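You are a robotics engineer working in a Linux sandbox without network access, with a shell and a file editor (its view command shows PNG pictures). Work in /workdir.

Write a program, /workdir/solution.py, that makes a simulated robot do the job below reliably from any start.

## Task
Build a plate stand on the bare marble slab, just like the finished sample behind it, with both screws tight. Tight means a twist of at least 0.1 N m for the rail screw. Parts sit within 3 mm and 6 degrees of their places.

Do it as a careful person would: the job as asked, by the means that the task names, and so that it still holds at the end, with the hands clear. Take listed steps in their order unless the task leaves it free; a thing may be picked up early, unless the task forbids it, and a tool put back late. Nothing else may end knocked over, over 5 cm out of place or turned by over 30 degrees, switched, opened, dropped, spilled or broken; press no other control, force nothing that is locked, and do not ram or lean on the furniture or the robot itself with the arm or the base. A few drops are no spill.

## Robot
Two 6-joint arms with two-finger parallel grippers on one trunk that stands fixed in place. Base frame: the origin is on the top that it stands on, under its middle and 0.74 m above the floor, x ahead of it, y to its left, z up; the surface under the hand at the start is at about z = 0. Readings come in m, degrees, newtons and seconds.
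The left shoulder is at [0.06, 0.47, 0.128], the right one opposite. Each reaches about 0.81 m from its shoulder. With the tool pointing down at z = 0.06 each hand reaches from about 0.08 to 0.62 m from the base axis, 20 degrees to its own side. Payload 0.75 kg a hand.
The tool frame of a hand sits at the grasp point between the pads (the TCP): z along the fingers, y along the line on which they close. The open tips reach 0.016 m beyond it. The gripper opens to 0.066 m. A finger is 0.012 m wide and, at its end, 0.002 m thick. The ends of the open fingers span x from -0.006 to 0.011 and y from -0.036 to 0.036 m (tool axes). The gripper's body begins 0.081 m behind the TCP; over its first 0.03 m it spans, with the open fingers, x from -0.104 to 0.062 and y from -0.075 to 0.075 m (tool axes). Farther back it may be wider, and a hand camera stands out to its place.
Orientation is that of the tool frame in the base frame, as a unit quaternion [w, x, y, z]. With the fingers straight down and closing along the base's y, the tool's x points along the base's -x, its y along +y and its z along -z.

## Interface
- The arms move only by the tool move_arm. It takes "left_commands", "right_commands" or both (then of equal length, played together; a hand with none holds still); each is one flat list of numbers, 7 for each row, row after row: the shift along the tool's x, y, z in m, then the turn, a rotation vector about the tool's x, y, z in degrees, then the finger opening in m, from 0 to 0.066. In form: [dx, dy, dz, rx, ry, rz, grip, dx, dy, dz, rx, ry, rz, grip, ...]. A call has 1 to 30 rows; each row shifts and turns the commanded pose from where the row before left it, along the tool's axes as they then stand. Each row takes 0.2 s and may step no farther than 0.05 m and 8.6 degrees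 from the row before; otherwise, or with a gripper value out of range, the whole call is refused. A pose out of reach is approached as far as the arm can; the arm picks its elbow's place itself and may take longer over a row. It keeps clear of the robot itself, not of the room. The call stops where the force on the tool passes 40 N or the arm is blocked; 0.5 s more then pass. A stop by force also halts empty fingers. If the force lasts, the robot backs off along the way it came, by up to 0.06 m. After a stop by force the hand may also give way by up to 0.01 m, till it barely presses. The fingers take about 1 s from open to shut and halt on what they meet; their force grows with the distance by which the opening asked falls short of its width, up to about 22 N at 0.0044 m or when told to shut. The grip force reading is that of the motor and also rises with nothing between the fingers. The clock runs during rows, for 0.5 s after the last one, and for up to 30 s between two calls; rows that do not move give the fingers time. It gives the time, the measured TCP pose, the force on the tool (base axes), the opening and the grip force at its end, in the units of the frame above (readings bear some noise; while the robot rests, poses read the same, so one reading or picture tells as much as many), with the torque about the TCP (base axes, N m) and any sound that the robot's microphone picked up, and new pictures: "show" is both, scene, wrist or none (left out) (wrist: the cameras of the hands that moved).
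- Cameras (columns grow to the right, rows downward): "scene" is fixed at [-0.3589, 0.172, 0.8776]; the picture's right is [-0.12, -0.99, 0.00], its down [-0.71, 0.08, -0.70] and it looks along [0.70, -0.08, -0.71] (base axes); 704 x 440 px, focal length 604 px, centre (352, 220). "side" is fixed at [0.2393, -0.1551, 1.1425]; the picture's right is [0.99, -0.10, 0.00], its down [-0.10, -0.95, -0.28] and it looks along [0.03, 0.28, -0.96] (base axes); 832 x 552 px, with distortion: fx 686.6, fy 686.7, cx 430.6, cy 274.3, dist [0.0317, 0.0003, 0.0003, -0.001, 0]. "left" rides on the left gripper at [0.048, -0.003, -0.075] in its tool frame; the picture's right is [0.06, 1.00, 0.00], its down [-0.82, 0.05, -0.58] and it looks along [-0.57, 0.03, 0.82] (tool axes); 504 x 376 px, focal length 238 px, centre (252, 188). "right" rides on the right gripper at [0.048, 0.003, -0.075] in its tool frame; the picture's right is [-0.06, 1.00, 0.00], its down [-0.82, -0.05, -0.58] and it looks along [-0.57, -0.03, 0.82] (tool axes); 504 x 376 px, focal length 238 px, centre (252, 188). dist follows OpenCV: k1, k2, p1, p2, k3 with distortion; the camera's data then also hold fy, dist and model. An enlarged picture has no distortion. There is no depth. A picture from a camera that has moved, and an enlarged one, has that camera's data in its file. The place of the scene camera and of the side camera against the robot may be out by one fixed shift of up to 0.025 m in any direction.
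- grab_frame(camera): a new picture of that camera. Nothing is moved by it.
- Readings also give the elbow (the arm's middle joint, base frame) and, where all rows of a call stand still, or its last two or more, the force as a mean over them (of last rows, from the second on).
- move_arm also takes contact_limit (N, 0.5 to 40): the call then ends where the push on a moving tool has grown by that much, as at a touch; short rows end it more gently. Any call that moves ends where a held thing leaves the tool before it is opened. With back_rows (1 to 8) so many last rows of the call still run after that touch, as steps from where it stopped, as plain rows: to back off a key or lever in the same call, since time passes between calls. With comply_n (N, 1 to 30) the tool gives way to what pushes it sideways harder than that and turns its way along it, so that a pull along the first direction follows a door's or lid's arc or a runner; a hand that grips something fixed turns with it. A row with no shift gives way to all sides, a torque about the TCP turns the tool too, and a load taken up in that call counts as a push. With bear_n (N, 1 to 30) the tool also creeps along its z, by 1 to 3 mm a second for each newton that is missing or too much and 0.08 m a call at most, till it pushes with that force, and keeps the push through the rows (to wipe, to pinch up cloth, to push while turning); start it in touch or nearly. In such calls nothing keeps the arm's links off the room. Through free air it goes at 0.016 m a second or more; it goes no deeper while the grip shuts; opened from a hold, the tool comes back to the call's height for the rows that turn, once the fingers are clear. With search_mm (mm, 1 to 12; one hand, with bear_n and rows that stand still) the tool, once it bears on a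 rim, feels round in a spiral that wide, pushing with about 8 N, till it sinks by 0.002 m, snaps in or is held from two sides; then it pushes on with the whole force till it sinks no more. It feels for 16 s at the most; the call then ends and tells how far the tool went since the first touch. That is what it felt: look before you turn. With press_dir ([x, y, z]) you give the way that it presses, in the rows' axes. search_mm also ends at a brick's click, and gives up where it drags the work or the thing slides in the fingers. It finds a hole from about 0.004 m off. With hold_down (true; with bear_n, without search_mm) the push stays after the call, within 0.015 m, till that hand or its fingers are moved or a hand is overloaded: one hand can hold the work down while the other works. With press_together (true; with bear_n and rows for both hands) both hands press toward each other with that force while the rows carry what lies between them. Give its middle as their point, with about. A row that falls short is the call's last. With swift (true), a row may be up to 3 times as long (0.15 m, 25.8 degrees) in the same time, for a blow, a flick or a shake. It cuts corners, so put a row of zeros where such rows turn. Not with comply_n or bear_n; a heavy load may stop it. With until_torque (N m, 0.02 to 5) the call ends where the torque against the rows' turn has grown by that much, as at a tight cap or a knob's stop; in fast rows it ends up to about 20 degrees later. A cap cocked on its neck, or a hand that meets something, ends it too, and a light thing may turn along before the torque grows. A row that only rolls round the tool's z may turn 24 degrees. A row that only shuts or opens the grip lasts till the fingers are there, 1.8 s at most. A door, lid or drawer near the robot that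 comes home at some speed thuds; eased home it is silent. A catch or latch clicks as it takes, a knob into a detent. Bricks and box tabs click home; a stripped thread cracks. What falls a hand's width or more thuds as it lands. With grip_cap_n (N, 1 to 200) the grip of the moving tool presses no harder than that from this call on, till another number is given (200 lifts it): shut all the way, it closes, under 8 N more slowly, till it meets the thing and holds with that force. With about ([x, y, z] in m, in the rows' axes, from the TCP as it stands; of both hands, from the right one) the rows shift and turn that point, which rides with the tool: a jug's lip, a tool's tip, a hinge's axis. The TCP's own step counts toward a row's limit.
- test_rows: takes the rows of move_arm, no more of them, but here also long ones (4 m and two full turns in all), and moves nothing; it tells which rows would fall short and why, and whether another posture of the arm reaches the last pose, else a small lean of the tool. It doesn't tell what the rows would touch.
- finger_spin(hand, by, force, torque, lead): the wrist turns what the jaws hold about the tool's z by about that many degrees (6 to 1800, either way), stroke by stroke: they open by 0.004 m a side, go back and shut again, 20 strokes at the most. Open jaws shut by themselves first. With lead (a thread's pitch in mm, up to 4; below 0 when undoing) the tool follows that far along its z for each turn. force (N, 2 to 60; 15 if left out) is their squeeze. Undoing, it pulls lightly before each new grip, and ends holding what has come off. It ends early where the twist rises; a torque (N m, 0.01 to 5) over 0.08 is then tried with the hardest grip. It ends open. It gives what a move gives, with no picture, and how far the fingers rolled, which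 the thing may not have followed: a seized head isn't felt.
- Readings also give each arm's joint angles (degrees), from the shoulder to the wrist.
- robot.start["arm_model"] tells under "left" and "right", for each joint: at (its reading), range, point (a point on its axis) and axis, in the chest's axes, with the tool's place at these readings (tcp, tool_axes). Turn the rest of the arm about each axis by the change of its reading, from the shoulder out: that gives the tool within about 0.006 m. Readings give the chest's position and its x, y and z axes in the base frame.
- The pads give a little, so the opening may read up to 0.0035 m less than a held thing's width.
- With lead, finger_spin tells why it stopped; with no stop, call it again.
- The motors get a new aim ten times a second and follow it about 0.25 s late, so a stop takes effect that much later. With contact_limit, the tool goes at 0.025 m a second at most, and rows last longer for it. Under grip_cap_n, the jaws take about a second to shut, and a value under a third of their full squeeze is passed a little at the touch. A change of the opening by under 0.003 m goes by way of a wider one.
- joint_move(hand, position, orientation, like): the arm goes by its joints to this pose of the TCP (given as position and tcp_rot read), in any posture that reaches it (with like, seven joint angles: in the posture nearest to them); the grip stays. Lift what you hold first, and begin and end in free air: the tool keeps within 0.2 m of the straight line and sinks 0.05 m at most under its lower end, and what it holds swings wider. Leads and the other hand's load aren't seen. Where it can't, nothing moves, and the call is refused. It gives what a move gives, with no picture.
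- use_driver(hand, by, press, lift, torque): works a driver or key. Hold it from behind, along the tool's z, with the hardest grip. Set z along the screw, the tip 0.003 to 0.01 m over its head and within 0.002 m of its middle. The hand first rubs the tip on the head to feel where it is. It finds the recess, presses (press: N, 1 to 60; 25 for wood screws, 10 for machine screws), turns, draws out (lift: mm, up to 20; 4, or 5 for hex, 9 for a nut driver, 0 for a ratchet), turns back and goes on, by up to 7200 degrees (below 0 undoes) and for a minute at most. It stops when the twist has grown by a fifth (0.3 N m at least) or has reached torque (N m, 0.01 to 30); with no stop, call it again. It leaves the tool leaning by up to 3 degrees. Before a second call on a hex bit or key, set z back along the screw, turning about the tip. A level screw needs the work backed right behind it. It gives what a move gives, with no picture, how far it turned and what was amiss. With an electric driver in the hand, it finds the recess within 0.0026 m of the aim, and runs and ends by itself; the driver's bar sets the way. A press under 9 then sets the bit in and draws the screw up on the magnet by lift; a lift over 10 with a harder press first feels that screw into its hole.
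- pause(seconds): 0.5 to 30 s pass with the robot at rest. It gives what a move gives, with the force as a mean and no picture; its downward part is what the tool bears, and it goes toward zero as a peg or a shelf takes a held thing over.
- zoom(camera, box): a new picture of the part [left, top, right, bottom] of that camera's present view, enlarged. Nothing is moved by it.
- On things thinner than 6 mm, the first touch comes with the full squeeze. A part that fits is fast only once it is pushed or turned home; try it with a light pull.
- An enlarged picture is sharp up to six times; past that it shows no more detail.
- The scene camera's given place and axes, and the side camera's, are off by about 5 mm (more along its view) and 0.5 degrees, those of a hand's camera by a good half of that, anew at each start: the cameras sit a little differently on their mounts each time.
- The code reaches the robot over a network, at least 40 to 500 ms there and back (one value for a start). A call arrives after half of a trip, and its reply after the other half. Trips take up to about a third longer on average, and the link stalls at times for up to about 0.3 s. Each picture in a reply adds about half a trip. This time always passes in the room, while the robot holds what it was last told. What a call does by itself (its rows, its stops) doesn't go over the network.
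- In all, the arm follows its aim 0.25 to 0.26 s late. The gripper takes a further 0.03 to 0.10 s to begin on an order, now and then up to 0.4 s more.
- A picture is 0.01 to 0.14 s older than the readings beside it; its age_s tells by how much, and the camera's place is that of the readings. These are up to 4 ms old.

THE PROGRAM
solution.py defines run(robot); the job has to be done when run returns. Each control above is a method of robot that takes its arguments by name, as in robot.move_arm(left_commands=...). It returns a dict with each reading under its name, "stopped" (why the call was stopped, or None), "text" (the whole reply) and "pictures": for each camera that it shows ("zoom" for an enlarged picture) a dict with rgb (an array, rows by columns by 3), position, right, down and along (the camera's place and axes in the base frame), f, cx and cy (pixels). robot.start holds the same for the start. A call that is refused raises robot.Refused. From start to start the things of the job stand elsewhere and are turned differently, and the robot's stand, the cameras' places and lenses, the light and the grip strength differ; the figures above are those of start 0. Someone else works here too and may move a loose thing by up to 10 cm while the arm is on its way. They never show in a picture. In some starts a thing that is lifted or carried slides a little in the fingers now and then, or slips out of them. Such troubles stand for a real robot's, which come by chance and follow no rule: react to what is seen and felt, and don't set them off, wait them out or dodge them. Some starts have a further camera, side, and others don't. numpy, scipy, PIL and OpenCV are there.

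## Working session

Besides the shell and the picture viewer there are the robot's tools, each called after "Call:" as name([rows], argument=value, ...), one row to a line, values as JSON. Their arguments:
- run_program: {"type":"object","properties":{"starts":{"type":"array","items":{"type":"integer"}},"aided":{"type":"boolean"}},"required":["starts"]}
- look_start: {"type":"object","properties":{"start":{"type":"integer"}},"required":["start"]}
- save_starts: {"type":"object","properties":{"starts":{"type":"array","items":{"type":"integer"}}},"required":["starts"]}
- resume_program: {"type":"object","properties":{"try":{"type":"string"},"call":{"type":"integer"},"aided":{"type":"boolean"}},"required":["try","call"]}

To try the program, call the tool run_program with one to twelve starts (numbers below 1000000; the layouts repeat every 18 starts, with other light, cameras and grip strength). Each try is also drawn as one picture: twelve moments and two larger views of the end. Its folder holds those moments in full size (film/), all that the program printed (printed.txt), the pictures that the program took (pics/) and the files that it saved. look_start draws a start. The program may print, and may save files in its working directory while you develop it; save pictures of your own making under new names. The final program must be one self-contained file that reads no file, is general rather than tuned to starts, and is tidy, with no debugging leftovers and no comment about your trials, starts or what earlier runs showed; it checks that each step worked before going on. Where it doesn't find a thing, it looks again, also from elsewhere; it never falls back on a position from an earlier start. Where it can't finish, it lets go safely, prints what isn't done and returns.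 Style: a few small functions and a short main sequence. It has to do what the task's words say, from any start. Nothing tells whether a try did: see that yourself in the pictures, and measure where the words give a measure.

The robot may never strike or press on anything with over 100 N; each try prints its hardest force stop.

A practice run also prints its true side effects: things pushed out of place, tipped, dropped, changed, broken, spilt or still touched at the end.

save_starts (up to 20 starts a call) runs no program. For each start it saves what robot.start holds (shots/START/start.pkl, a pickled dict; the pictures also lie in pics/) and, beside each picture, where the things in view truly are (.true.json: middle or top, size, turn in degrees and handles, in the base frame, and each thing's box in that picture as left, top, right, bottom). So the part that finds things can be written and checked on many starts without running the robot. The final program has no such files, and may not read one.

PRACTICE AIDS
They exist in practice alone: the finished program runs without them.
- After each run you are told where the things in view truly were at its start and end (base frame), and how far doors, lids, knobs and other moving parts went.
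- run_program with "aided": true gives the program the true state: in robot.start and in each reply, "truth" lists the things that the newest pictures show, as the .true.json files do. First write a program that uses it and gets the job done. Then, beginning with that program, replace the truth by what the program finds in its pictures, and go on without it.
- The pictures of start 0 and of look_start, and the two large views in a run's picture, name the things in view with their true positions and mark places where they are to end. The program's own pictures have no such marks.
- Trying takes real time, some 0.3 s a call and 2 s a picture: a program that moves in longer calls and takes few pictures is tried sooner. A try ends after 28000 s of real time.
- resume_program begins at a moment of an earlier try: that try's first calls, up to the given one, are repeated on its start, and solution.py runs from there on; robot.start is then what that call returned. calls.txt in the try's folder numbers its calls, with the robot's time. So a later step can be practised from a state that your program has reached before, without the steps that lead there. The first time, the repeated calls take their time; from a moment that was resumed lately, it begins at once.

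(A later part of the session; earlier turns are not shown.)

```bash
cd /workdir; cat src/c_things.py src/d_motion.py src/e_survey.py
```

```text
# ---------------------------------------------------------------- things

TABLE = SimpleNamespace(pose=np.eye(4), top=0.0)
ALL_ROUND = np.radians(np.arange(-180, 180, 15))


def cloud(low, high, step=0.005):
    """Points on the faces of a box."""
    sides = [np.linspace(a, b, int((b - a) / step) + 2) for a, b in zip(low, high)]
    points = np.stack(np.meshgrid(*sides), -1).reshape(-1, 3)
    return points[((points == low) | (points == high)).any(1)]


def solid(size, step=0.005):
    return cloud(np.multiply(size, (-0.5, -0.5, 0)), np.multiply(size, (0.5, 0.5, 1)), step)


def post(radius, height):
    rim = circle((0, 0, 0), radius, OTHER, int(radius / 0.001) + 3)[:, :3]
    return np.vstack([rim + (0, 0, z) for z in np.linspace(0, height, int(height / 0.005) + 2)])


def grip_at(point, pitch, depth=0.0):
    """A pose of the tool in a part's frame, facing its -y, that has the point between the pads."""
    return tool_pose(point, -90, pitch) @ shift(-PAD, 0, -depth)


class Thing:
    """Something to be seen and kept clear of. Its seat is its pose on its base: a thing, the arm or the table."""
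    base = seat = None
    sure, alias = 0.45, 0.0

    @property
    def pose(self):
        return self.base.pose @ self.seat

    @property
    def root(self):
        return self.base.root if isinstance(self.base, Thing) else self

    def settle(self, base, place):
        self.base, self.seat = base, inv(base.pose) @ place


class Slab(Thing):
    name, top, points = "slab", SLAB[2], solid(SLAB, 0.01)

    def edges(self, eye):
        ring = [facing(circle((0, RING_Y, z), radius, (LIGHT / 2 + COLD) * way, 32), eye, way * side)
                for radius, way in ((0.029, 1), (0.026, -1)) for z, side in ((self.top, 1), (0.025, -1))]
        inserts = [circle((x, RAIL_Y + RAIL_END, self.top), 0.0052, LIGHT + COLD / 2) for x in RAIL_X]
        return np.vstack([rectangle(SLAB, self.top, DARK), *ring, *inserts])


class Block(Thing):
    """The block that the pegs and screws stand in at first."""
    name, top, points = "block", 0.0215, cloud((-0.042, -0.13, 0), (0.042, 0.095, 0.022))
    yaws, alias = np.radians(np.arange(0, 360, 2)), 0.036

    def __init__(self):
        self.slots = []

    def stock(self, part, x, y):
        part.base, part.seat = self, shift(x, y, 0.006)
        self.slots.append((part, part.seat))
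        return part

    @property
    def marks(self):
        return [(*slot[:2, 3], part.length + slot[2, 3] - 0.001, part.radius, part.surround) if part.base is self
                else (*slot[:2, 3], self.top, part.shank, LIGHT) for part, slot in self.slots]

    def edges(self, eye):
        return np.vstack([moved(above(part.edges, slot, self.top), slot)(eye) if part.base is self
                          else circle((*slot[:2, 3], self.top), part.shank + 0.0007, LIGHT)
                          for part, slot in self.slots])


class Part(Thing):
    """A part of the stand. Its foot meets the rim of its place at the height entry over its home on its support."""
    spins, turns, askew = ALL_ROUND, ALL_ROUND, 0
    foot, swings, slender, vantage, placed = (0, 0, 0), False, False, None, False
    play = np.array([0.003, 0.0003, 0.003, 0.005, 0.05, 0.005])

    def __init__(self, support, home):
        self.support, self.home = support, home

    @property
    def height(self):
        return apply(inv(self.support.pose @ self.home) @ self.pose, self.foot)[2]


class Beaker(Part):
    name, width, gap, entry, sure = "beaker", 0.0487, OPEN, 0.008, 0.2
    points, yaws = post(0.025, 0.085), [0]
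    grips = [grip_at((0, 0, z), pitch) for z, pitch in ((0.05, 32), (0.05, 42), (0.06, 20))]
    marks = [(0, 0, z, 0.025, VIVID) for z in (0.085, 0.04, 0.001)]

    def edges(self, eye):
        wall = cylinder(eye, 0.0245, 0, 0.085, LIGHT / 2 + WARM, 0.0015)
        return np.vstack([wall[wall[:, 2] < 0.083], facing(circle((0, 0, 0.085), 0.025, DARK, 40), eye),
                          facing(circle((0, 0, 0.085), 0.025, OTHER, 40), eye, -1),
                          circle((0, 0, 0.085), 0.0218, LIGHT, 40)])


class Rail(Part):
    name, width, gap, entry, top, alias = "rail", 0.0216, 0.033, 0.014, RAIL[2], 0.038
    points, foot, swings, vantage = solid(RAIL), (0, -RAIL_END, 0), True, tool_pose((0, 0.085, 0.125), -90, 5)
    spins, turns, yaws = (0, np.pi), (0,), np.radians(np.arange(0, 180, 2))
    grips = [grip_at((0, y, 0.021 + abs(pitch) / 15000), pitch)
             for y in (0, 0.02, -0.02, 0.04, -0.04) for pitch in (12, 0, 25, -12, 40)]
    holes = [(y, 0.00515) for y in PEG_HOLES] + [(y, 0.0033) for y in (-RAIL_END, RAIL_END)]
    marks = [(0, y, RAIL[2], radius, LIGHT) for y, radius in holes]

    def edges(self, eye):
        return np.vstack([rectangle(RAIL, self.top, COLD), *(circle((0, y, self.top), r, WARM) for y, r in self.holes)])


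class Screw(Part):
    name, width, gap, entry = "screw", 0.0098, 0.022, 0.022
    length, radius, shank, surround, travel, tight = 0.032, 0.0055, 0.003, VIVID, 0.006, False
    points, turns, vantage = post(0.0055, 0.032), (0,), tool_pose((0, 0, 0.062), -90)
    slender, play = True, np.array([0.0007, 0.0004, 0.0007, 0.03, 0.05, 0.005])
    grips = [grip_at((0, 0, 0.03), pitch, 0.012) for pitch in (0, 15, -15, 30)]

    def edges(self, eye):
        shank = cylinder(eye, 0.0031, 0, 0.028, VIVID + WARM, 0.0008, 0.001)
        shank = shank[shank[:, 2] < 0.028 - self.radius * (eye[2] - 0.028) / norm(eye[:2])]
        head = cylinder(eye, self.radius, 0.028, self.length, VIVID, 0.0008, 0.001)
        return shank if isinstance(self.base, Arm) else np.vstack([shank, head])


class Peg(Part):
    name, width, gap, entry = "peg", 0.0086, 0.024, 0.015
    radius, shank, surround = 0.005, 0.005, DARK
    slender, play = True, np.array([0.0007, 0.0003, 0.0007, 0.005, 0.05, 0.005])

    def __init__(self, support, home, length):
        super().__init__(support, home)
        self.length, self.points = length, post(self.radius, length)
        self.grips = [grip_at((0, 0, length - 0.015), pitch) for pitch in (25, 12, 0, 35, -15)]

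    def edges(self, eye):
        return cylinder(eye, self.radius, 0, self.length, OTHER, 0.002)


class Driver(Part):
    """The screwdriver. Its frame lies on the table under the place where it is gripped; axis is that of its tip."""
    name, width, gap, sure, hold, depth = "screwdriver", 0.0325, 0.064, 0.4, 0.16, 0.007
    profile = np.array([(0, 1), (4, 2.5), (99, 2.5), (99.6, 7.1), (101.6, 9.9), (106.6, 13.1), (112.6, 13.5), (123, 12.2),
                        (135, 14.1), (150, 16.2), (195.7, 16.4), (200.7, 14.6), (204, 9.8), (205.5, 0)]).T / 1000
    axis = shift(0, -hold, 0.005) @ turn(0, 0.061 - np.pi / 2)
    centre = shift(y=-0.05)
    points = apply(axis, np.vstack([post(0.003, 0.1), post(0.0155, 0.105) + (0, 0, 0.1)]))
    spins, askew, yaws = np.radians(np.arange(-30, 31, 5)), 1000, np.radians(np.arange(0, 360, 4))
    grips = [grip_at((0, 0, 0.015), pitch, 0.007) for pitch in (44, 35)]
    marks = [(0, 0.031, 0.017, 0.016, DARK - VIVID / 2), (0, -0.051, 0.015, 0.013, DARK - VIVID / 2),
             (0, -0.016, 0.017, 0.016, LIGHT + VIVID)]

    @property
    def tip(self):
        return apply(self.seat, self.axis[:3, 3])

    @property
    def middle(self):
        return apply(self.seat @ self.axis, (0, 0, self.hold))

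    @property
    def slid(self):
        """How far it has slid out of the fingers, while it points along them."""
        return self.tip[2] - self.hold - self.depth

    def point_at(self, tip):
        """Notes that it has turned in the fingers, so that its tip is here."""
        old, new = (way / norm(way) for way in (self.tip - self.middle, tip - self.middle))
        turned = from_vector([*tip, *np.cross(old, new) / np.sinc(np.arccos(min(old @ new, 1)) / np.pi)])
        self.seat = turned @ pose(-self.tip) @ self.seat

    def outline(self, eye):
        yellow = DARK + COLD
        bands = [lathed(eye, self.profile, *band) for band in (
            (0, 0.013, LIGHT, 0.001), (0.016, 0.098, VIVID), (0.1, 0.127, yellow, 0.001), (0.13, 0.187, VIVID),
            (0.19, 0.2055, yellow, 0.001))]
        for z, way, outside in ((0.0145, -1, DARK), (0.128, 1, yellow), (0.1887, -1, yellow)):
            ring = facing(circle((0, 0, z), np.interp(z, *self.profile), outside, 32), eye)
            bands.append(edge(ring[:, :3], ring[:, 3:6], (0, 0, way), outside))
        return unhidden(np.vstack(bands), eye, self.profile)

    def edges(self, eye):
        return moved(self.outline, self.axis)(eye)


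# ---------------------------------------------------------------- moving among the things

FINGER_SECTIONS = np.array([(-0.081, -0.03, 0.025, 0.043), (-0.04, -0.015, 0.02, 0.026), (-0.02, -0.008, 0.014, 0.016),
                            (0, -0.006, 0.011, 0.007), (TIP, -0.006, 0.011, 0.003)])
HAND_BODY = np.vstack([cloud((x0, -y, z0), (x1, y, z1), 0.012) for x0, x1, y, z0, z1 in (
    (-0.035, 0.025, 0.076, -0.11, -0.075), (0.02, 0.066, 0.016, -0.098, -0.066), (-0.105, 0, 0.028, -0.15, -0.081),
    (-0.035, 0.035, 0.04, -0.2, -0.11))])
ROBOT_BODY = np.vstack([post(0.05, 0.06), post(0.022, 0.17), post(0.1, 0.02) + SHOULDER * (1, 1, 0),
                        post(0.06, 0.1) + SHOULDER * (1, 1, 0)])
BEHIND_SLAB = np.vstack([cloud((x, -0.1, 0), (0.4, y, z), 0.01)
                         for x, y, z in ((0.235, 0.22, 0.02), (0.255, 0.38, 0.06), (0.265, 0.22, 0.13))])
HIGH, LOW, NEAR_BY = 0.135, 0.065, 0.05


def hand_points(opening):
    levels = np.linspace(-0.081, TIP, 17)
    sections = zip(*(np.interp(levels, FINGER_SECTIONS[:, 0], column) for column in FINGER_SECTIONS.T))
    finger = np.array([(x, opening / 2 + y, z) for z, x0, x1, thick in sections
                       for x in np.linspace(x0, x1, 5) for y in np.linspace(0, thick, 3)])
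    return np.vstack([finger, finger * (1, -1, 1), HAND_BODY])


def clearance(room, body, tools):
    """The least distance between a body that rides on the tool and the room, up to 2 cm."""
    points = np.vstack([apply(tool, body) for tool in tools])
    gap = room.query(points[points[:, 2] < 0.15], distance_upper_bound=0.02)[0].min(initial=0.02)
    return gap if points[:, 2].min() > 0 else 0.0


def reachable(tool):
    q = inverse(tool)
    return q is not None and q[2] > np.radians(34)


def within_reach(tool):
    """A pose, drawn toward the shoulder or away from it as far as is needed to reach it."""
    way = (SHOULDER - tool[:3, 3]) * [1, 1, 0]
    for part in sorted(np.arange(-0.6, 0.6, 0.01), key=abs):
        if reachable(pose(part * way) @ tool):
            return pose(part * way) @ tool
    raise Trouble("a pose is out of reach")


def raised(tool, body, level):
    lack = level - apply(tool, body)[:, 2].min()
    return within_reach(shift(z=lack) @ tool) if lack > 0 else tool


def backed_off(tool, level):
    """A pose, drawn back along the fingers till their tips are at a level, and no less than NEAR_BY."""
    return tool @ shift(z=min(-NEAR_BY, TIP + (level - tool[2, 3]) / tool[2, 2]))


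class Bench:
    """The things on the table, and the arm among them."""

    def __init__(self, arm):
        self.arm, self.slab, self.block = arm, Slab(), Block()
        self.beaker = Beaker(self.slab, shift(0, RING_Y, SLAB[2]))
        self.rails = [Rail(self.slab, shift(x, RAIL_Y, SLAB[2])) for x in RAIL_X[::-1]]
        self.driver, self.screws, self.pegs = Driver(None, None), [], []
        for rail, length, x in zip(self.rails, (0.105, 0.065), (0.024, -0.024)):
            self.screws.append(self.block.stock(Screw(rail, shift(0, RAIL_END, -0.002)), x, -0.112))
            self.pegs += [self.block.stock(Peg(rail, shift(0, y, 0.005), length), x, 0.036 * (2 - k))
                          for k, y in enumerate(PEG_HOLES)]
        self.parts = [self.beaker, *self.rails, *self.screws, *self.pegs]

    @property
    def held(self):
        return next((part for part in (*self.parts, self.driver) if part.base is self.arm), None)

    def room(self, without=None):
        things = [thing for thing in (self.slab, self.block, self.driver, *self.parts)
                  if thing is not without and thing.root.base is TABLE]
        behind = [apply(self.slab.pose, BEHIND_SLAB)] if self.slab.base else []
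        return cKDTree(np.vstack([ROBOT_BODY, *behind, *(apply(thing.pose, thing.points) for thing in things)]))

    def travel(self, tool, lowest=0.0):
        """Goes up, across and down to a pose, no higher than is needed to pass over everything."""
        arm, part, room = self.arm, self.held, self.room()
        body = (np.vstack([hand_points(part.width), apply(part.seat, part.points)]) if part
                else hand_points(max(arm.grip, arm.opening)))
        ways = []
        for level in np.arange(lowest, 0.19, 0.012):
            ends = [raised(end, body, level) for end in (arm.pose, tool)]
            path = [raised(step, body, level) for step in arm.sweep(*ends)]
            ways.append((min(clearance(room, body, path), 0.011), -level, path))
            if ways[-1][0] > 0.01:
                break
        path = max(ways, key=lambda way: way[:2])[2]
        for leg in (straight(arm.pose, path[0]), path, straight(path[-1], tool)):
            if norm(to_vector(inv(arm.pose) @ leg[-1]) / np.repeat([0.003, 0.02], 3)) > 1:
                arm.follow(leg)

    def strain(self, room, body, tool, others):
        """How awkward a pose is to work at, with the other poses that go with it; infinite if it can't be done."""
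        if not all(map(reachable, [tool, *others])):
            return np.inf
        q = np.array([inverse(each) for each in [tool, *others]])
        gap = clearance(room, body, [tool, *others])
        if gap < 0.0025 or abs(q - q[0]).max() > 1.2:
            return np.inf
        margin = np.minimum(q - JOINT_LOW, JOINT_HIGH - q).min()
        return (q[0, 3] / 0.8) ** 2 + (q[0, 5] / 2) ** 2 + 0.1 / (margin + 0.02) + (0.012 / gap) ** 2


# ---------------------------------------------------------------- calibrating on the slab, and finding the parts

LOOSE = np.repeat([0.03, 0.1], 3)
FLAT = np.array([0.006, 0.006, 0.001, 0.005, 0.005, 0.05])
NEAR = np.array([0.002, 0.002, 0.001, 0.005, 0.005, 0.015])
SLAB_VIEWS = ((-90, 0, 0), (-75, 25, 0), (-60, 5, 22), (-50, 10, -25), (0, 0, 0), (20, 0, -20),
              (-125, 15, 10), (-165, 0, 15))
OVERVIEWS = [[tool_pose((x, y, 0.27), yaw) for y in ys] for x, yaw, ys in (
    (0.31, -90, (0.1, 0.25, 0.4, 0.55)), (0.22, -60, (0.15, 0.25, 0.35)), (0.42, -100, (0.2, 0.35, 0.5, 0.65)))]
BEHIND_VIEWS = [[tool_pose((x, y, z), yaw, 10) for y in (0.18, 0.06)] for x, z, yaw in ((0.15, 0.17, -90), (0.08, 0.2, -50))]


def spot_slab(view):
    """Places where a view shows a pale, unwarm oblong of the slab's size."""
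    area, cell, yaws = (-0.1, -0.45, 0.75, 0.45), 0.005, np.radians(np.arange(-40, 41, 4))
    drawn, valid = plan(view, 0.3 * np.log(view.bright + 0.01) - abs(view.vivid), SLAB[2], area, cell)
    scores = []
    for yaw in yaws:
        x, y = kernel_grid(0.2, cell, yaw)
        beyond = np.maximum(abs(x) - SLAB[0] / 2, abs(y) - SLAB[1] / 2)
        inside, cover = patch_mean(drawn, valid, beyond < 0)
        outside, _ = patch_mean(drawn, valid, (beyond > 0) & (beyond < 0.025))
        scores.append((inside - outside) * np.clip(cover / 0.7, 0, 1))
    return [place for _, place in peaks(scores, yaws, area, cell, 2, 0.12)]


def find_slab(bench):
    for place, yaw in (((0.3, 0.17, 0.26), -90), ((0.24, 0.14, 0.26), -60), ((0.36, 0.2, 0.26), -110)):
        bench.travel(tool_pose(place, yaw), HIGH)
        view = bench.arm.look()
        fits = [Fit(view, bench.slab.edges, guess, LOOSE, (16, 16, 10, 6, 4, 2, 2)) for guess in spot_slab(view)]
        fits = [fit for fit in fits if fit.share > 0.6 and fit.count > 100]
        if fits:
            return min(fits, key=lambda fit: fit.pose[0, 3])
    raise Trouble("the slab was not found")


def calibrate(arm, fits, nominal):
    """Finds the joint offsets, camera mount and lean of the stand that bring all sightings of the slab to agree."""
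    spread = np.r_[[0.01] * 2, [0.06] * 3, [0.003] * 3, [0.005] * 3, 0.004, 0.01, 0.01, 1, 1, 1]
    floor = np.diag(np.repeat([1.5e-4, 5e-4], 3) ** 2)
    weights = [np.linalg.cholesky(inv(fit.doubt + floor)).T for fit in fits]

    def errors(x):
        arm.offsets, arm.mount = np.r_[0, x[:5]], nominal @ from_vector(x[5:11])
        arm.stand = pose(SHOULDER) @ from_vector([0, 0, *x[11:14], 0]) @ pose(-SHOULDER)
        back = inv(on_table(*x[14:]))
        return np.concatenate([w @ to_vector(back @ fit.pose) for w, fit in zip(weights, fits)] + [x / spread])

    start = np.r_[np.zeros(14), fits[-1].pose[:2, 3], heading(fits[-1].pose)]
    result = least_squares(errors, start, x_scale=np.minimum(spread, 0.03), max_nfev=6)
    result = least_squares(errors, result.x, x_scale=np.minimum(spread, 0.03), loss="cauchy", f_scale=2, max_nfev=6)
    misfit = np.sqrt(np.mean(errors(result.x) ** 2))
    return on_table(*result.x[14:]), misfit


def study_slab(bench):
    """Looks at the bare slab from many sides and calibrates the arm on it."""
    arm, nominal = bench.arm, bench.arm.mount
    for _ in range(3):
        fits = [find_slab(bench)]
        slab, misfit = calibrate(arm, fits, nominal)
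        for yaw, pitch, roll in SLAB_VIEWS:
            ahead = 0.08 * abs(np.sin(np.radians(yaw)))
            bench.travel(within_reach(slab @ tool_pose((0, 0.02, 0.02), yaw, pitch, roll) @ shift(ahead, 0, -0.19)), HIGH)
            fit = Fit(arm.look(), bench.slab.edges, slab, LOOSE, (16, 10, 6, 4, 2, 2))
            if fit.share > 0.6:
                fits.append(fit)
                slab, misfit = calibrate(arm, fits, nominal)
        if len(fits) >= len(SLAB_VIEWS) - 1 and misfit < 1.5:
            return bench.slab.settle(TABLE, slab)
    raise Trouble("the views of the slab do not agree")


def levelled(place):
    return on_table(*place[:2, 3], heading(place))


def refit(bench, view, thing, spread=NEAR, shifts=(0,)):
    """Corrects the place of a thing, with all that it stands on, from a view; tells whether it was seen there."""
    root = thing.root
    view = view.without(apply(part.pose, part.points) for part in (*bench.parts, bench.driver)
                        if part is not thing and part.root.base and (part.root is not thing or thing is bench.slab))
    guess = levelled(root.seat) @ inv(root.seat) @ thing.pose
    fit = max((Fit(view, thing.edges, guess @ shift(0, y), spread) for y in shifts), key=lambda f: f.count * f.share)
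    seen = fit.share > (0.35 if thing is bench.block else 0.45) and fit.count > 25
    if seen:
        root.seat = fit.pose @ inv(thing.pose) @ root.seat
    return seen


def is_free(bench, place, thing):
    """Whether a place is neither the sample's nor that of another thing of the same kind."""
    x, y, _ = apply(inv(bench.slab.pose), place[:3, 3])
    twins = [part for part in bench.parts if part.name == thing.name and part.root.base is TABLE]
    return not (x > 0.24 and y < 0.22) and all(abs(apply(inv(twin.pose), place[:3, 3])[:2] / (0.02, 0.2)).max() > 1
                                               for twin in twins)


def survey(bench, things):
    """Finds things on the table, looking from one row of places and then from others."""
    behind = [[bench.slab.pose @ tool for tool in tools] for tools in BEHIND_VIEWS]
    for tools in behind + OVERVIEWS if bench.driver in things else OVERVIEWS + behind:
        views = []
        for tool in tools:
            bench.arm.grip = OPEN
            bench.travel(within_reach(tool), HIGH)
            views.append(bench.arm.look())
        for thing in (thing for thing in things if not thing.base):
            for score, guess in spot(views, thing.marks, thing.yaws, 8):
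                fit = max((Fit(view, thing.edges, guess, FLAT, (4, 3, 2, 2)) for view in views), key=lambda f: f.count)
                if score > thing.sure and fit.share > 0.4 and is_free(bench, guess, thing):
                    thing.settle(TABLE, levelled(fit.pose))
                    break
        if all(thing.base for thing in things):
            return
    raise Trouble("not found: " + ", ".join(thing.name for thing in things if not thing.base))
```

```bash
cd /workdir; cat src/f_parts.py src/g_driver.py src/h_job.py
```

```text
# ---------------------------------------------------------------- taking a part

IN_HOLE = np.array([0.0008, 0.0008, 0.002, 0.04, 0.04, 0.02])


def sight(part, view, spread=IN_HOLE):
    """Corrects a part's seat on its base from a view; tells whether it was seen there."""
    fit = Fit(view, above(part.edges, part.seat, part.base.top), part.pose, spread, (8, 6, 4, 2, 2))
    if fit.share > 0.38:
        part.settle(part.base, fit.pose)
    return fit.share > 0.38


def placing(bench, part, grip, room):
    """The least awkward way to hold a part at its home with a grip: (strain, turn about its axis)."""
    body, options = hand_points(part.gap), []
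    for angle in part.turns:
        tool = part.support.pose @ part.home @ turn(2, angle) @ grip
        others = [tool @ shift(z=-NEAR_BY), shift(z=part.entry + 0.03) @ tool]
        options.append((bench.strain(room, body, tool, others), angle))
    return min(options)


def choose_grip(bench, part):
    """The turn about its axis and the grip that make both taking and placing a part least awkward."""
    room, body, options = bench.room(without=part), hand_points(part.gap), []
    for rank, grip in enumerate(part.grips):
        later = (placing(bench, part, grip, room)[0] if part.support else 0) + 0.15 * rank
        for spin in part.spins if later < np.inf else ():
            tool = part.pose @ turn(2, spin) @ grip
            others = [tool @ shift(z=-NEAR_BY), tool @ shift(z=-NEAR_BY / 2), shift(z=0.03) @ tool]
            options.append((later + part.askew * spin**2 + bench.strain(room, body, tool, others), spin, rank, [others[0], tool, others[2]]))
    for strain, spin, rank, tools in sorted(options, key=lambda option: option[0])[:40]:
        if strain < np.inf and bench.arm.can_reach(tools):
            return turn(2, spin), part.grips[rank]
    raise Trouble("the hand can't get at the " + part.name)


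def locate(bench, part):
    """Corrects the place of a loose part from a new picture."""
    view, root = bench.arm.look(), part.root
    seen = refit(bench, view, root, FLAT, root.alias * np.array([0, 1, -1]))
    if seen and root is not part and part.name != "screw":
        seen = sight(part, view)
    if not seen:
        root.base = None
        raise Trouble("the " + part.name + " is not where it was")


def fetch(bench, part):
    """Takes up a part, after looking at it from afar and from near by."""
    arm = bench.arm
    if not part.root.base:
        survey(bench, [part.root])
    spin, grip = choose_grip(bench, part)

    def grasp():
        return part.pose @ spin @ grip

    arm.grip = OPEN
    bench.travel(within_reach(backed_off(grasp(), HIGH)), HIGH - 0.02)
    locate(bench, part)
    if norm(arm.pose[:3, 3] - grasp()[:3, 3]) > NEAR_BY + 0.025:
        arm.grip = part.gap + 0.015 if part.gap < 0.05 else OPEN
        arm.move(grasp() @ shift(z=-NEAR_BY))
        locate(bench, part)
    arm.fingers(part.gap)
    arm.move(grasp() @ shift(z=-0.02), 0.6)
    arm.move(grasp(), 0.3)
    if norm(arm.miss(grasp(), (0, 0, 0))) > 0.0045:
        raise Trouble("the fingers met something beside the " + part.name)
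    arm.fingers(0)
    if abs(arm.opening - part.width) > 0.002 + 0.05 * part.width * bool(part.askew):
        raise Trouble("the fingers missed the " + part.name)
    if part.home is None:
        part.home = levelled(part.pose)
    part.grip = grip
    part.settle(arm, part.pose @ spin)
    part.seat = pose(apply(part.seat, grip[:3, 3]) * (1, 0, 1)) @ inv(spin @ grip if part.askew else grip)
    arm.move(shift(z=0.025) @ arm.pose, 0.25, free=False)


# ---------------------------------------------------------------- putting it in its place

def inspect(part, view):
    """Finds how a part sits in the fingers, in which it may have swung; tells whether it was seen."""
    seats = [shift(PAD) @ turn(1, angle) @ shift(-PAD) @ part.seat for angle in (0, 0.07, -0.07, 0.15, -0.15)]
    model = above(part.edges, inv(part.support.pose) @ part.pose, part.support.top) if part.support else part.edges
    fit, seat = max(((Fit(view, moved(model, seat), view.arm.pose, part.play), seat) for seat in seats),
                    key=lambda pair: pair[0].count)
    if fit.share > 0.35:
        part.settle(view.arm, fit.pose @ seat)
    return fit.share > 0.35


def lower(arm, part, target):
    """Lowers a part step by step till it is home or meets something; tells whether it has gone in."""
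    arm.move(target(part.entry + 0.005), 0.4)
    for step, height in enumerate(np.linspace(part.entry - 0.005, -0.001, int(part.entry / 0.006) + 1)):
        arm.move(target(height), 0.2, free=False)
        if part.swings and step == 0:
            inspect(part, arm.look())
        if part.height > height + 0.0028:
            break
    return part.height < part.entry - 0.005


def insert(bench, part):
    """Brings the held part into its place, trying a little farther round each time that it lands on the rim."""
    arm, nudge = bench.arm, np.eye(4)
    angle = placing(bench, part, inv(part.seat), bench.room())[1]

    def target(height):
        return part.support.pose @ part.home @ shift(z=height) @ nudge @ turn(2, angle) @ inv(part.seat)

    if part.swings:
        bench.travel(within_reach(part.support.pose @ part.home @ part.vantage), LOW)
        refit(bench, arm.look(), part.support)
    bench.travel(target(part.entry + 0.022), LOW)
    for attempt in range(16):
        view = arm.look()
        refit(bench, view, part.support)
        if not inspect(part, arm.zoom(view, part.pose[:3, 3]) if part.name == "screw" else view):
            raise Trouble("the " + part.name + " is not seen in the fingers")
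        nudge = turn(2, 2.4 * attempt) @ shift(0.0004 * np.sqrt(max(attempt - 1, 0))) @ turn(2, -2.4 * attempt)
        if lower(arm, part, target):
            return
        if part.slender and abs(part.height - part.entry) > 0.002:
            part.seat = part.seat @ shift(z=part.entry - part.height)
        arm.move(shift(z=0.015) @ arm.pose, 0.4)
    raise Trouble("the " + part.name + " does not go into its place")


def survey_home(bench, part):
    arm = bench.arm
    if part.vantage is not None:
        arm.grip = OPEN
        bench.travel(within_reach(part.support.pose @ part.home @ part.vantage))
    view = arm.look()
    refit(bench, view, part.support)
    return view


def check(bench, part):
    """Looks at a part that was put in its place; gives how it stands relative to its home."""
    if not sight(part, survey_home(bench, part), np.maximum(IN_HOLE, 0.002)):
        raise Trouble("the " + part.name + " is not seen in its place")
    return inv(part.home) @ part.seat


def let_go(arm, part):
    arm.fingers(part.gap)
    arm.move(arm.pose @ shift(z=-0.02), 0.4, free=False)
    arm.grip = min(OPEN, part.gap + 0.015)
    arm.move(arm.pose @ shift(z=0.02 - NEAR_BY))


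def release(bench, part):
    """Lets go of a part and looks whether it is home."""
    part.base, part.seat = part.support, part.home
    let_go(bench.arm, part)
    if norm(check(bench, part)[:3, 3]) > 0.003:
        raise Trouble("the " + part.name + " is not home")
    part.placed = True


# ---------------------------------------------------------------- the screwdriver

PRESS, TWIST, LIFT = 12.0, 0.25, 0.009  # the push in N, the twist in N m, and the lift for turning back
STROKE = (135, -140)  # the wrist's roll in degrees: three quarters of a turn and the cross's play


def take_driver(bench):
    """Takes up the screwdriver. If it lies too far off for a straight grip, it is first set down nearer."""
    arm, driver = bench.arm, bench.driver
    for _ in range(3):
        fetch(bench, driver)
        if abs(driver.tip[1]) < 0.008:
            return
        bench.travel(shift(y=0.08, z=-0.024) @ arm.pose)
        driver.base = None
        let_go(arm, driver)
    raise Trouble("the hand can't get a straight grip on the screwdriver")


def swing_upright(bench):
    """Swings the screwdriver in the fingers till it points along them, with its tip set against a rail."""
    arm, driver = bench.arm, bench.driver
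    middle, (x, _, z) = driver.middle, driver.tip - driver.middle
    start, end = np.arctan2(-x, z), middle[0] / driver.hold

    def tool(lean, back=0.0):
        length, level = (np.interp(lean, (start - 0.25, start), ends)
                         for ends in ((driver.hold, np.hypot(x, z)), (0.027, 0.02)))
        place = (RAIL_X[1] - RAIL[0] / 2 - 0.0025 - back - length * np.sin(lean), 0.05, level + length * np.cos(lean))
        return bench.slab.pose @ tool_pose(place, 0) @ pose(-middle)

    bench.travel(tool(start, 0.025), LOW)
    arm.move(tool(start), 0.3, free=False)
    arm.follow([tool(lean) for lean in np.linspace(start, end - 0.015, 12)], 0.3, free=False)
    driver.point_at(np.array([0, 0, middle[2] + driver.hold]))
    arm.move(shift(z=0.025) @ tool(end, 0.015), 0.3, free=False)


def find_tip(bench):
    """Finds the tip in the hand, as the end of a bar that is darker than the bare table behind it."""
    arm, driver, area, cell = bench.arm, bench.driver, (-0.03, -0.03, 0.03, 0.03), 0.00025
    x, y = kernel_grid(0.01, cell, 0)
    x += 0.0025
    beyond = np.hypot(np.maximum(x, 0), y) - 0.0027
    inside, outside = beyond < -0.0004, abs(beyond - 0.00125) < 0.00075
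    for place in (0.08, 0.0, 0.14):
        bench.travel(bench.slab.pose @ tool_pose((-0.125, place, 0.05 + driver.tip[2]), -45), LOW)
        view = arm.zoom(arm.look(), apply(arm.pose, driver.tip))
        drawn, valid = plan(view, np.log(view.bright + 0.01), driver.tip[2], area, cell, arm.pose)
        steps = np.array([correlate(drawn, (outside & side) / (outside & side).sum() - (inside & side) / (inside & side).sum())
                          for side in ((x < 0) & (y < 0), (x < 0) & (y > 0), x > 0.7 * abs(y))])
        scores = np.pad((steps.min(0) + steps.mean(0))[45:-45, 45:-45], 45)
        (score, tip), (rival, _) = peaks([scores], [0], area, cell, 2, 0.008)
        if score > max(0.4, 1.3 * rival):
            return driver.point_at(np.r_[tip[:2, 3], driver.tip[2]])
    raise Trouble("the tip of the screwdriver is not seen")


def over(bench, screw, height, roll, aside=0.0):
    """The pose with the tip at a height over the rail at a screw, and the wrist rolled so many degrees."""
    point = apply(screw.support.pose, (0, RAIL_END + aside, RAIL[2] + height))
    ahead = np.degrees(np.arctan2(*(point - SHOULDER)[1::-1]))
    return tool_pose(point, ahead + roll) @ pose(-bench.driver.tip)


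def set_down(bench, screw, height, aside=0.0):
    """Lowers the tip from a height till it bears on something; gives its height there."""
    for _ in range(6):
        tool = over(bench, screw, height, STROKE[0], aside)
        bench.arm.move(tool, 0.2, free=False, push=PRESS)
        sunk = -bench.arm.miss(tool, bench.driver.tip)[2]
        height -= sunk
        if sunk < 0.001:
            return height
    raise Trouble("the tip of the screwdriver meets nothing")


def gauge(bench, screw):
    """Measures where the tip is in the hand: across by eye, and along the line of sight by touching the rail."""
    arm, driver, aside = bench.arm, bench.driver, -0.014
    find_tip(bench)
    bench.travel(over(bench, screw, 0.025, STROKE[0], aside), LOW)
    refit(bench, arm.look(), screw.support)
    longer, sight_line = set_down(bench, screw, 0.002, aside), driver.tip - arm.mount[:3, 3]
    driver.point_at(driver.tip + longer * sight_line / sight_line[2])
    arm.move(over(bench, screw, 0.02, STROKE[0], aside), 0.4, free=False)
    if driver.slid > 0.017:
        raise Trouble("the screwdriver has slid far in the fingers")


def feels_tight(bench, screw, height):
    """Turns on a little; tells whether the wrist then bears the twist of a tight screw."""
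    arm = bench.arm
    for roll in arm.roll - np.arange(6, 25, 4):
        arm.follow([over(bench, screw, height, roll)], free=False, push=PRESS)
        if arm.reply["left_wrist_torque"][2] > TWIST:
            return True
    return False


def stroke(bench, screw, height):
    """Sets the tip into a screw and turns it as far as the wrist goes; gives the tip's height over the rail after it."""
    arm = bench.arm
    arm.follow([over(bench, screw, height + LIFT, roll) for roll in np.linspace(arm.roll, STROKE[0], 30)],
               3, free=False, swift=True)
    height = min(height, set_down(bench, screw, height))
    if height > 0.0005:
        try:
            arm.follow([over(bench, screw, height, roll) for roll in np.linspace(*STROKE, 40)],
                       free=False, push=PRESS, until_torque=TWIST)
        except Trouble:
            screw.tight = feels_tight(bench, screw, height)
        height += arm.miss(over(bench, screw, height, arm.roll), bench.driver.tip)[2]
    arm.move(over(bench, screw, height + LIFT, arm.roll), 0.4, free=False)
    if not arm.anchored:
        arm.anchor()
    return height


def drive(bench, screw):
    """Turns a screw stroke by stroke till it is tight. After a stroke that gained nothing the tip is measured anew."""
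    arm = bench.arm
    for _ in range(8):
        gauge(bench, screw)
        height, opening = 0.009, arm.opening
        for _ in range(12):
            before, height = height, stroke(bench, screw, height)
            if screw.tight:
                screw.home = screw.seat = screw.home @ shift(z=-screw.travel)
                return
            if not 0.0005 < height < before or abs(arm.opening - opening) > 0.0005:
                break
    raise Trouble("a screw does not come tight")


def first_free(bench, ways):
    """The first of some lists of tool poses that the hand can go through."""
    room, body = bench.room(), hand_points(bench.driver.gap)
    for tools in ways:
        if bench.strain(room, body, tools[-1], tools) < np.inf:
            return tools
    raise Trouble("the screwdriver can't be put back")


def put_back(bench):
    """Swings the screwdriver back by lowering it about its tip, and lays it where it lay, or as near as can be reached."""
    arm, driver = bench.arm, bench.driver
    grip, length, slope = shift(y=driver.slid) @ driver.grip, driver.hold + driver.slid, np.arcsin(driver.axis[2, 2])
    rest, = first_free(bench, ([shift(y=0.0015 * abs(angle)) @ driver.home @ driver.centre @ turn(2, np.radians(angle))
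                                @ inv(driver.centre) @ grip] for angle in sorted(range(-20, 21, 2), key=abs)))
    lying = rest @ inv(grip)
    arc = [pose(lying[:3, :3] @ [0, np.cos(angle) - np.cos(slope), np.sin(angle) - np.sin(slope)] * length) @ rest
           for angle in np.linspace(np.arcsin(-grip[2, 2]) + 0.05, slope + 0.015, 12)]
    arc = first_free(bench, ([shift(y=y) @ tool for tool in arc] for y in np.arange(0, 0.15, 0.01)))
    bench.travel(arc[0], LOW)
    arm.follow(arc, 0.3, free=False)
    arm.move(shift(z=0.003) @ rest, 0.4, free=False)
    arm.move(rest, 0.2, free=False)
    driver.base = None
    let_go(arm, driver)
    survey(bench, [driver])


def tighten(bench):
    """Tightens the screws with the screwdriver, and puts it back."""
    driver = bench.driver
    if bench.held:
        put_back(bench)
    take_driver(bench)
    swing_upright(bench)
    for screw in bench.screws:
        if not screw.tight:
            drive(bench, screw)
    put_back(bench)
    off = to_vector(inv(driver.home @ driver.centre) @ driver.pose @ driver.centre)
    if norm(off[:3]) > 0.045 or norm(off[3:]) > np.radians(27):
        raise Trouble("the screwdriver is not back in its place")


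# ---------------------------------------------------------------- the job

def back_off(bench):
    """Gets the hand into free air after something went wrong."""
    arm, part = bench.arm, bench.held
    if part and arm.opening < part.width - 0.003:
        part.base = part = None
    if not part:
        arm.fingers(min(OPEN, arm.opening + 0.012))
    arm.move(shift(z=0.03) @ arm.pose, 0.4, free=False)
    arm.anchor()


def mount(bench, part):
    """Takes a part to its place."""
    if part.base is not bench.arm:
        fetch(bench, part)
    insert(bench, part)
    release(bench, part)


def attempt(step, bench, *parts, tries=5):
    """Does a step, and goes back over it if it did not work."""
    for tries_left in range(tries - 1, -1, -1):
        try:
            return step(bench, *parts)
        except Trouble as trouble:
            if not tries_left:
                raise
            print("Trying again:", trouble)
            back_off(bench)


def run(robot):
    try:
        park_right_arm(robot)
        bench = Bench(Arm(robot))
        study_slab(bench)
        survey(bench, [bench.beaker, *bench.rails, bench.block])
        for part in (bench.beaker, *bench.rails, *bench.screws):
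            attempt(mount, bench, part)
        attempt(tighten, bench)
        for peg in bench.pegs:
            attempt(mount, bench, peg)
        bench.travel(OVERVIEWS[0][2], HIGH)
    except Trouble as trouble:
        print("Not done:", trouble)
```

```bash
cd /workdir; cat tmp/dev.py tmp/e16.py tmp/ed.py tmp/build.sh tmp/mkst.py tmp/show.py tmp/last.py
```

```text
# ======== development tracing
import pickle, time, traceback
np.set_printoptions(suppress=True, linewidth=220, precision=1)
DEV = SimpleNamespace(calls=0, log=[], fits=[], states={}, trace=open('trace.txt', 'w'), truth=[], bench=None, stats=[], tag='', taps=0, first=0, stack=[])
def T(*a): print(DEV.calls, *a, file=DEV.trace, flush=True)
def mm(v): return (np.array(v) * 1000).round(1)
def vec(M): e = to_vector(M); return np.r_[e[:3] * 1000, np.degrees(e[3:])].round(1)
class Spy:
    def __init__(s, robot):
        s.r = robot; s.start = robot.start; s.Refused = robot.Refused; DEV.truth = robot.start.get('truth', [])
    def __getattr__(s, name):
        def call(**k):
            try: r = getattr(s.r, name)(**k)
            except Exception as e:
                T('REFUSED', name, e); raise
            DEV.calls += 1
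            if r.get('truth'): DEV.truth = r['truth']
            DEV.log.append((name, k, {a: b for a, b in r.items() if a != 'pictures'}))
            extra = [l for l in r['text'].split('\n') if not l.startswith(('clock', 'left_', 'right_', 'chest', 'left joints allow', 'every row'))]
            if extra: T('   !', name, ' / '.join(extra)[:260], 'F', r.get('left_ft_force'))
            return r
        return call
def nearest(part):
    c = [t for t in DEV.truth if part.name in t['name'].split()[-1]]
    if not c or not DEV.bench.slab.base or part.root.base is None: return ''
    p = apply(DEV.W, part.pose[:3, 3]); t = min(c, key=lambda t: norm(np.array(t['centre'][:2]) - p[:2]))
    return 'true %s z%s tilt %s yaw %s' % (mm(t['centre'][:2]), mm(t['foot_top_z']), t['tilt'], t['yaw'])
def save_state(b):
    things = [b.slab, b.block, *b.parts, b.driver]; a = b.arm
    code = lambda base: None if base is None else 'T' if base is TABLE else 'A' if base is a else things.index(base)
    DEV.states[DEV.calls] = dict(arm={k: np.array(getattr(a, k)).tolist() for k in ('offsets', 'mount', 'stand', 'trim', 'aim', 'grip')}, W=DEV.W.tolist(),
                                 things=[(code(t.base), None if t.seat is None else t.seat.tolist(), {k: (v.tolist() if isinstance(v, np.ndarray) else v) for k, v in vars(t).items() if k in ('placed', 'tight', 'home', 'grip')}) for t in things])
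def wrap(name, before=None, after=None, owner=None):
    f = getattr(owner, name) if owner else globals()[name]
    def g(*a, **k):
        if before: before(*a, **k)
        DEV.stack.append(name)
        try: r = f(*a, **k)
        except Trouble as e:
            if not hasattr(e, 'told'): e.told = 1; T('TROUBLE in', name, ':', e); DEV.stats.append('!%d' % DEV.calls)
            raise
        finally: DEV.stack.pop()
        if after: after(r, *a, **k)
        return r
    setattr(owner, name, g) if owner else globals().__setitem__(name, g)
def fit_done(r, fit, view, model, guess, *a, **k):
    DEV.fits.append(dict(call=view.call, where='/'.join(DEV.stack[-2:]), edges=np.float32(model(inv(fit.placed)[:3, 3])), clear=np.packbits(view.clear) if 'refit' in DEV.stack[-1:] else None, placed=fit.placed, count=fit.count, share=fit.share, guess=inv(view.camera) @ guess))
    DEV.last = fit
def view_made(r, view, arm, picture): view.call = DEV.calls; DEV.log[-1][2]['view'] = dict(camera=view.camera, f=view.f, centre=view.centre, mount=arm.mount, opening=arm.opening, q=arm.q)
def slab_known(r, b):
    DEV.bench = b; a = b.arm; DEV.W = np.eye(4); T('calibrated', np.degrees(a.offsets), vec(b.slab.pose), 'misfit %.2f n %d' % DEV.misfit)
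def surveyed(r, b, things):
    T('survey', *['%s %s' % (t.name, vec(t.pose)[[0, 1, 5]]) for t in things])
    c = [t for t in DEV.truth if t['name'] == 'rail screw']
    if len(things) > 1 and c: DEV.W = shift(*(0.35, 0) if np.mean([t['centre'][0] for t in c]) > 0.15 else (0.25, 0.05 * (c[0]['centre'][1] > 0.14))) @ inv(b.slab.pose)
def mounting(b, part): DEV.bench = b; save_state(b); DEV.taps = 0; T('=== mount', part.name, b.parts.index(part))
def moved_arm(r, arm, tool, *a, **k):
    p = DEV.bench and DEV.bench.held
    if p and DEV.stack[-1:] == ['lower']:
        H = inv(p.support.pose @ p.home); T('     to', mm(apply(H @ tool @ p.seat, p.foot) - p.foot), 'at', mm(apply(H @ p.pose, p.foot) - p.foot), 'F', arm.reply['left_ft_force'], 'op', mm(arm.opening))
def lowered(r, arm, part, target): DEV.taps += 1; T('   lower', r, mm(part.height))
def refitted(r, b, view, thing, *a):
    f = max(DEV.fits[-(3 if len(a) > 1 else 1):], key=lambda f: f['count'])
    T('   refit', thing.name, r, f['count'], '%.2f' % f['share'], vec(inv(f['guess']) @ f['placed']))
def inspecting(part, view): DEV.seat = part.seat
def inspected(r, part, view):
    f = max([f for f in DEV.fits if f['call'] == view.call and 'inspect' in f['where']], key=lambda f: f['count'])
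    T('   in hand', r, f['count'], '%.2f' % f['share'], vec(inv(DEV.seat) @ part.seat), mm(part.seat[:3, 3]), nearest(part))
def sighted(r, part, view, *a): T('   sight', r, DEV.last.count, '%.2f' % DEV.last.share, vec(inv(part.home) @ part.seat if part.base is part.support else part.seat), nearest(part))
def chosen(r, b, part): T('   grip', [k for k, G in enumerate(part.grips) if G is r[1]], 'spin %.0f' % np.degrees(heading(r[0])), 'q', np.degrees(inverse(part.pose @ r[0] @ r[1])))
wrap('__init__', after=fit_done, owner=Fit); wrap('__init__', after=view_made, owner=View)
wrap('calibrate', after=lambda r, arm, fits, n: setattr(DEV, 'misfit', (r[1], len(fits))))
wrap('study_slab', after=slab_known); wrap('survey', after=surveyed)
wrap('mount', mounting, lambda r, b, p: DEV.stats.append(p.name[0] + str(DEV.taps)))
wrap('lower', after=lowered); wrap('refit', after=refitted); wrap('inspect', inspecting, inspected); wrap('sight', after=sighted); wrap('move', after=moved_arm, owner=Arm); wrap('check')
wrap('choose_grip', after=chosen)
wrap('locate')
wrap('fetch', after=lambda r, b, p: T('   holding op', mm(b.arm.opening), b.arm.reply['left_gripper_force']))
def tipped(r, b): T('   tip', mm(b.driver.tip), nearest(b.driver))
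def followed(r, arm, tools, *a, **k):
    if k.get('push'): T('     push tip', mm(arm.miss(tools[-1], DEV.bench.driver.tip)), 'z', mm(apply(arm.pose, DEV.bench.driver.tip)[2]), 'q5 %.0f' % np.degrees(arm.q[5]), 'Mz', arm.reply['left_wrist_torque'][2], 'op', mm(arm.opening))
def step_of(name):
    def before(b, *a): DEV.bench = b; save_state(b); T('===', name)
    return before
def peaked(r, *a):
    if DEV.stack[-1:] == ['find_tip']: T('   tip scores', ['%.2f' % s for s, p in r])
wrap('stroke', after=lambda r, b, s, h: T('   stroke', mm(r), s.tight, nearest(s))); wrap('gauge', after=lambda r, b, s: T('   gauged', mm(b.driver.tip))); wrap('peaks', after=peaked); wrap('find_tip', after=tipped); wrap('follow', after=followed, owner=Arm)
for name in ('take_driver', 'swing_upright', 'put_back'): wrap(name, step_of(name))
wrap('drive', step_of('drive'), lambda r, b, s: DEV.stats.append('T'))
wrap('insert'); wrap('release'); wrap('back_off')
real_run = run
def resumed(robot):
    arm = Arm.__new__(Arm); arm.robot, arm.anchored = robot, True
    for k, v in ST['arm'].items(): setattr(arm, k, np.array(v) if k != 'grip' else v)
    arm.take(robot.start); b = Bench(arm); things = [b.slab, b.block, *b.parts, b.driver]; DEV.W = np.array(ST['W']); DEV.bench = b
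    for t, (base, seat, placed) in zip(things, ST['things']):
        t.base = None if base is None else TABLE if base == 'T' else arm if base == 'A' else things[base]
        t.seat = None if seat is None else np.array(seat); [setattr(t, k, np.array(v) if isinstance(v, list) else v) for k, v in (placed if isinstance(placed, dict) else {'placed': placed}).items()]
    return b
def run(robot):
    t0 = time.time(); robot = Spy(robot)
    try: experiment(robot) if 'experiment' in globals() else real_run(robot)
    except Exception: T(traceback.format_exc()); print(traceback.format_exc()[-150:])
    print(' '.join(DEV.stats), '| %d calls %.0f s' % (DEV.calls, time.time() - t0))
    pickle.dump(dict(log=DEV.log, fits=DEV.fits, states=DEV.states), open('log.pkl', 'wb'))
def experiment(robot):
    b = resumed(robot); arm = b.arm
    for screw, X in zip(b.screws, (0.0, 0.002)):
        level = 0
        def at(height, roll, x=X):
            point = apply(screw.support.pose, (0, RAIL_END, RAIL[2] + TIP + height + level))
            return tool_pose(point, np.degrees(np.arctan2(*(point - SHOULDER)[1::-1])) + roll) @ shift(-x)
        def tell(tag):
            r = arm.reply; p = apply(screw.support.pose, (0, RAIL_END, RAIL[2] + level + TIP))
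            print(tag, '%.0f' % arm.roll, mm(apply(inv(arm.pose), p)), 'Fz', r['left_ft_force'][2], 'Mz', r['left_wrist_torque'][2], mm(arm.opening), nearest(screw).split()[-1])
        def roll_to(h, a, fast=True, **k):
            arm.follow([at(h, roll) for roll in np.linspace(arm.roll, a, 20)], 3 if fast else 1, free=False, swift=fast, **k)
        survey_home(b, screw); arm.grip = 0.02
        b.travel(at(0.025, 135)); refit(b, arm.look(), screw.support)
        arm.move(at(0.004, 135), 0.3); arm.move(at(-0.002, 135), 0.2, free=False); tell('touch')
        level = arm.miss(at(0, 135), (0, 0, 0))[2]
        for k in range(8):
            try:
                roll_to(0.0035, 135); arm.move(at(0.0008, 135), 0.2, free=False); arm.fingers(0)
                if k in (0, 6, 7): tell(' shut')
                roll_to(0.0005, -135 + 20 * (k == 7)); tell('run %d' % k)
            except Trouble as e: tell('lost')
            arm.fingers(0.02)
        for k, h in enumerate((0.0005, 0.0005, 0, -0.001, -0.002, 0)):
            try:
                roll_to(0.0035, 30); arm.move(at(h, 30), 0.2, free=False); arm.fingers(0)
                for a in (10, -10):
                    roll_to(h, a, False); tell('  h %.1f' % (h * 1000))
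            except Trouble as e: tell('lost')
            arm.fingers(0.02)
        arm.move(at(0.03, arm.roll), 0.4); arm.look(); tell('end')
def sub(f,a,b,n=1):
    s=open(f).read(); assert a in s,(f,a); open(f,'w').write(s.replace(a,b) if n==0 else s.replace(a,b,n))
def cut(f,a,b,new=''):
    s=open(f).read(); i=s.index(a); j=s.index(b,i) if b else len(s); open(f,'w').write(s[:i]+new+s[j:])
A,B,C,D,E,F='src/a_base.py','src/b_vision.py','src/c_things.py','src/d_motion.py','src/e_survey.py','src/f_parts.py'; G,H='src/g_driver.py','src/h_job.py'
#!/bin/bash
cd /workdir; cat src/[a-y]_*.py "$@" > solution.py; python3 -m py_compile solution.py
import sys,pickle
run,call=sys.argv[1:3]; S=pickle.load(open(f'runs/{run}/log.pkl','rb'))['states']
call=int(call) if call!='last' else max(S); open('tmp/st_now.py','w').write('ST = '+repr(S[call])+'\n'); print(run,'call',call,'of',sorted(S))
#!/usr/bin/env python3
"""show.py RUN cols scale call[:where][@x,y,w] ... -> tmp/a.png with the best fit of each kind in these calls"""
import sys,pickle,glob,numpy as np,cv2
exec(open('/workdir/tmp/off.py').read().split('def load(')[0])
def vec(M): e=to_vector(M); return np.r_[e[:3]*1000,np.degrees(e[3:])].round(2)
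def view_of(run,d,call,base=0):
    f=sorted(glob.glob(f'/workdir/runs/{run}/pics/*_left.png')+glob.glob(f'/workdir/runs/{run}/pics/*_zoom.png'),key=lambda n:int(n.split('/')[-1].split('_')[0])); calls=[i+1 for i,l in enumerate(d['log']) if 'view' in l[2]]
    f=f[len(f)-len(calls)+calls.index(call)]
    m=d['log'][call-1][2]['view']; rgb=cv2.imread(f)[:,:,::-1]
    arm=SimpleNamespace(q=m['q'],opening=m['opening'],mount=m['mount'],pose=m['camera']@inv(m['mount'])); arm.tool_at=lambda q:arm.pose
    v=View(arm,dict(rgb=rgb,f=m['f'],cx=m['centre'][0]+.5,cy=m['centre'][1]+.5)); v.raw=rgb; return v
exec('def draw'+open('/workdir/tmp/off.py').read().split('def draw')[1].split('def commands')[0])
if __name__=='__main__':
    ims=[]; run=sys.argv[1]; k0=float(sys.argv[3])
    for a in sys.argv[4:]:
        if '/' in a: run,a=a.split('/')
        run=glob.glob(f'/workdir/runs/{run}*')[0].split('/')[-1]
        d=pickle.load(open(f'/workdir/runs/{run}/log.pkl','rb'))
        a,_,box=a.partition('@'); call,_,where=a.partition(':'); call=int(call); v=view_of(run,d,call); best={}
        k=k0
        if box: x,y,w=map(int,box.split(',')); k=k0*504/w
        for f in d['fits']:
            if f['call']==call and where in f['where'] and f['count']>=best.get(f['where'],f)['count']: best[f['where']]=f
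        im=draw(v,k=k,gamma=.85)
        c0=v.clear
        for f in best.values():
            v.clear=c0 if f.get('clear') is None else np.unpackbits(f['clear'])[:c0.size].reshape(c0.shape); im=draw(v,f['placed'],lambda e:f['edges'],k=k,im=im)
        if box: im=im[max(0,int((y-w*.373)*k)):int((y+w*.373)*k),max(0,int((x-w/2)*k)):int((x+w/2)*k)].copy()
        cv2.putText(im,run[:3]+' '+str(call),(4,16),0,.6,(0,255,255),2); ims.append(im)
    sheet(ims,int(sys.argv[2]))
import cv2,glob,sys,numpy as np
run=glob.glob('/workdir/runs/'+sys.argv[1]+'*')[0]; f=sorted(glob.glob(run+'/pics/*.png'),key=lambda n:int(n.split('/')[-1].split('_')[0]))
pick=[int(a) for a in sys.argv[3:]] or range(len(f)); print(len(f),[f[k].split('/')[-1] for k in pick]); ims=[cv2.imread(f[k]) for k in pick]
ims=[i if i.shape[1]==504 else i[30:406,100:604] for i in ims]; cols=int(sys.argv[2])
exec(open('/workdir/tmp/show.py').read().split("if __name__")[0]); sheet(ims,cols)
```

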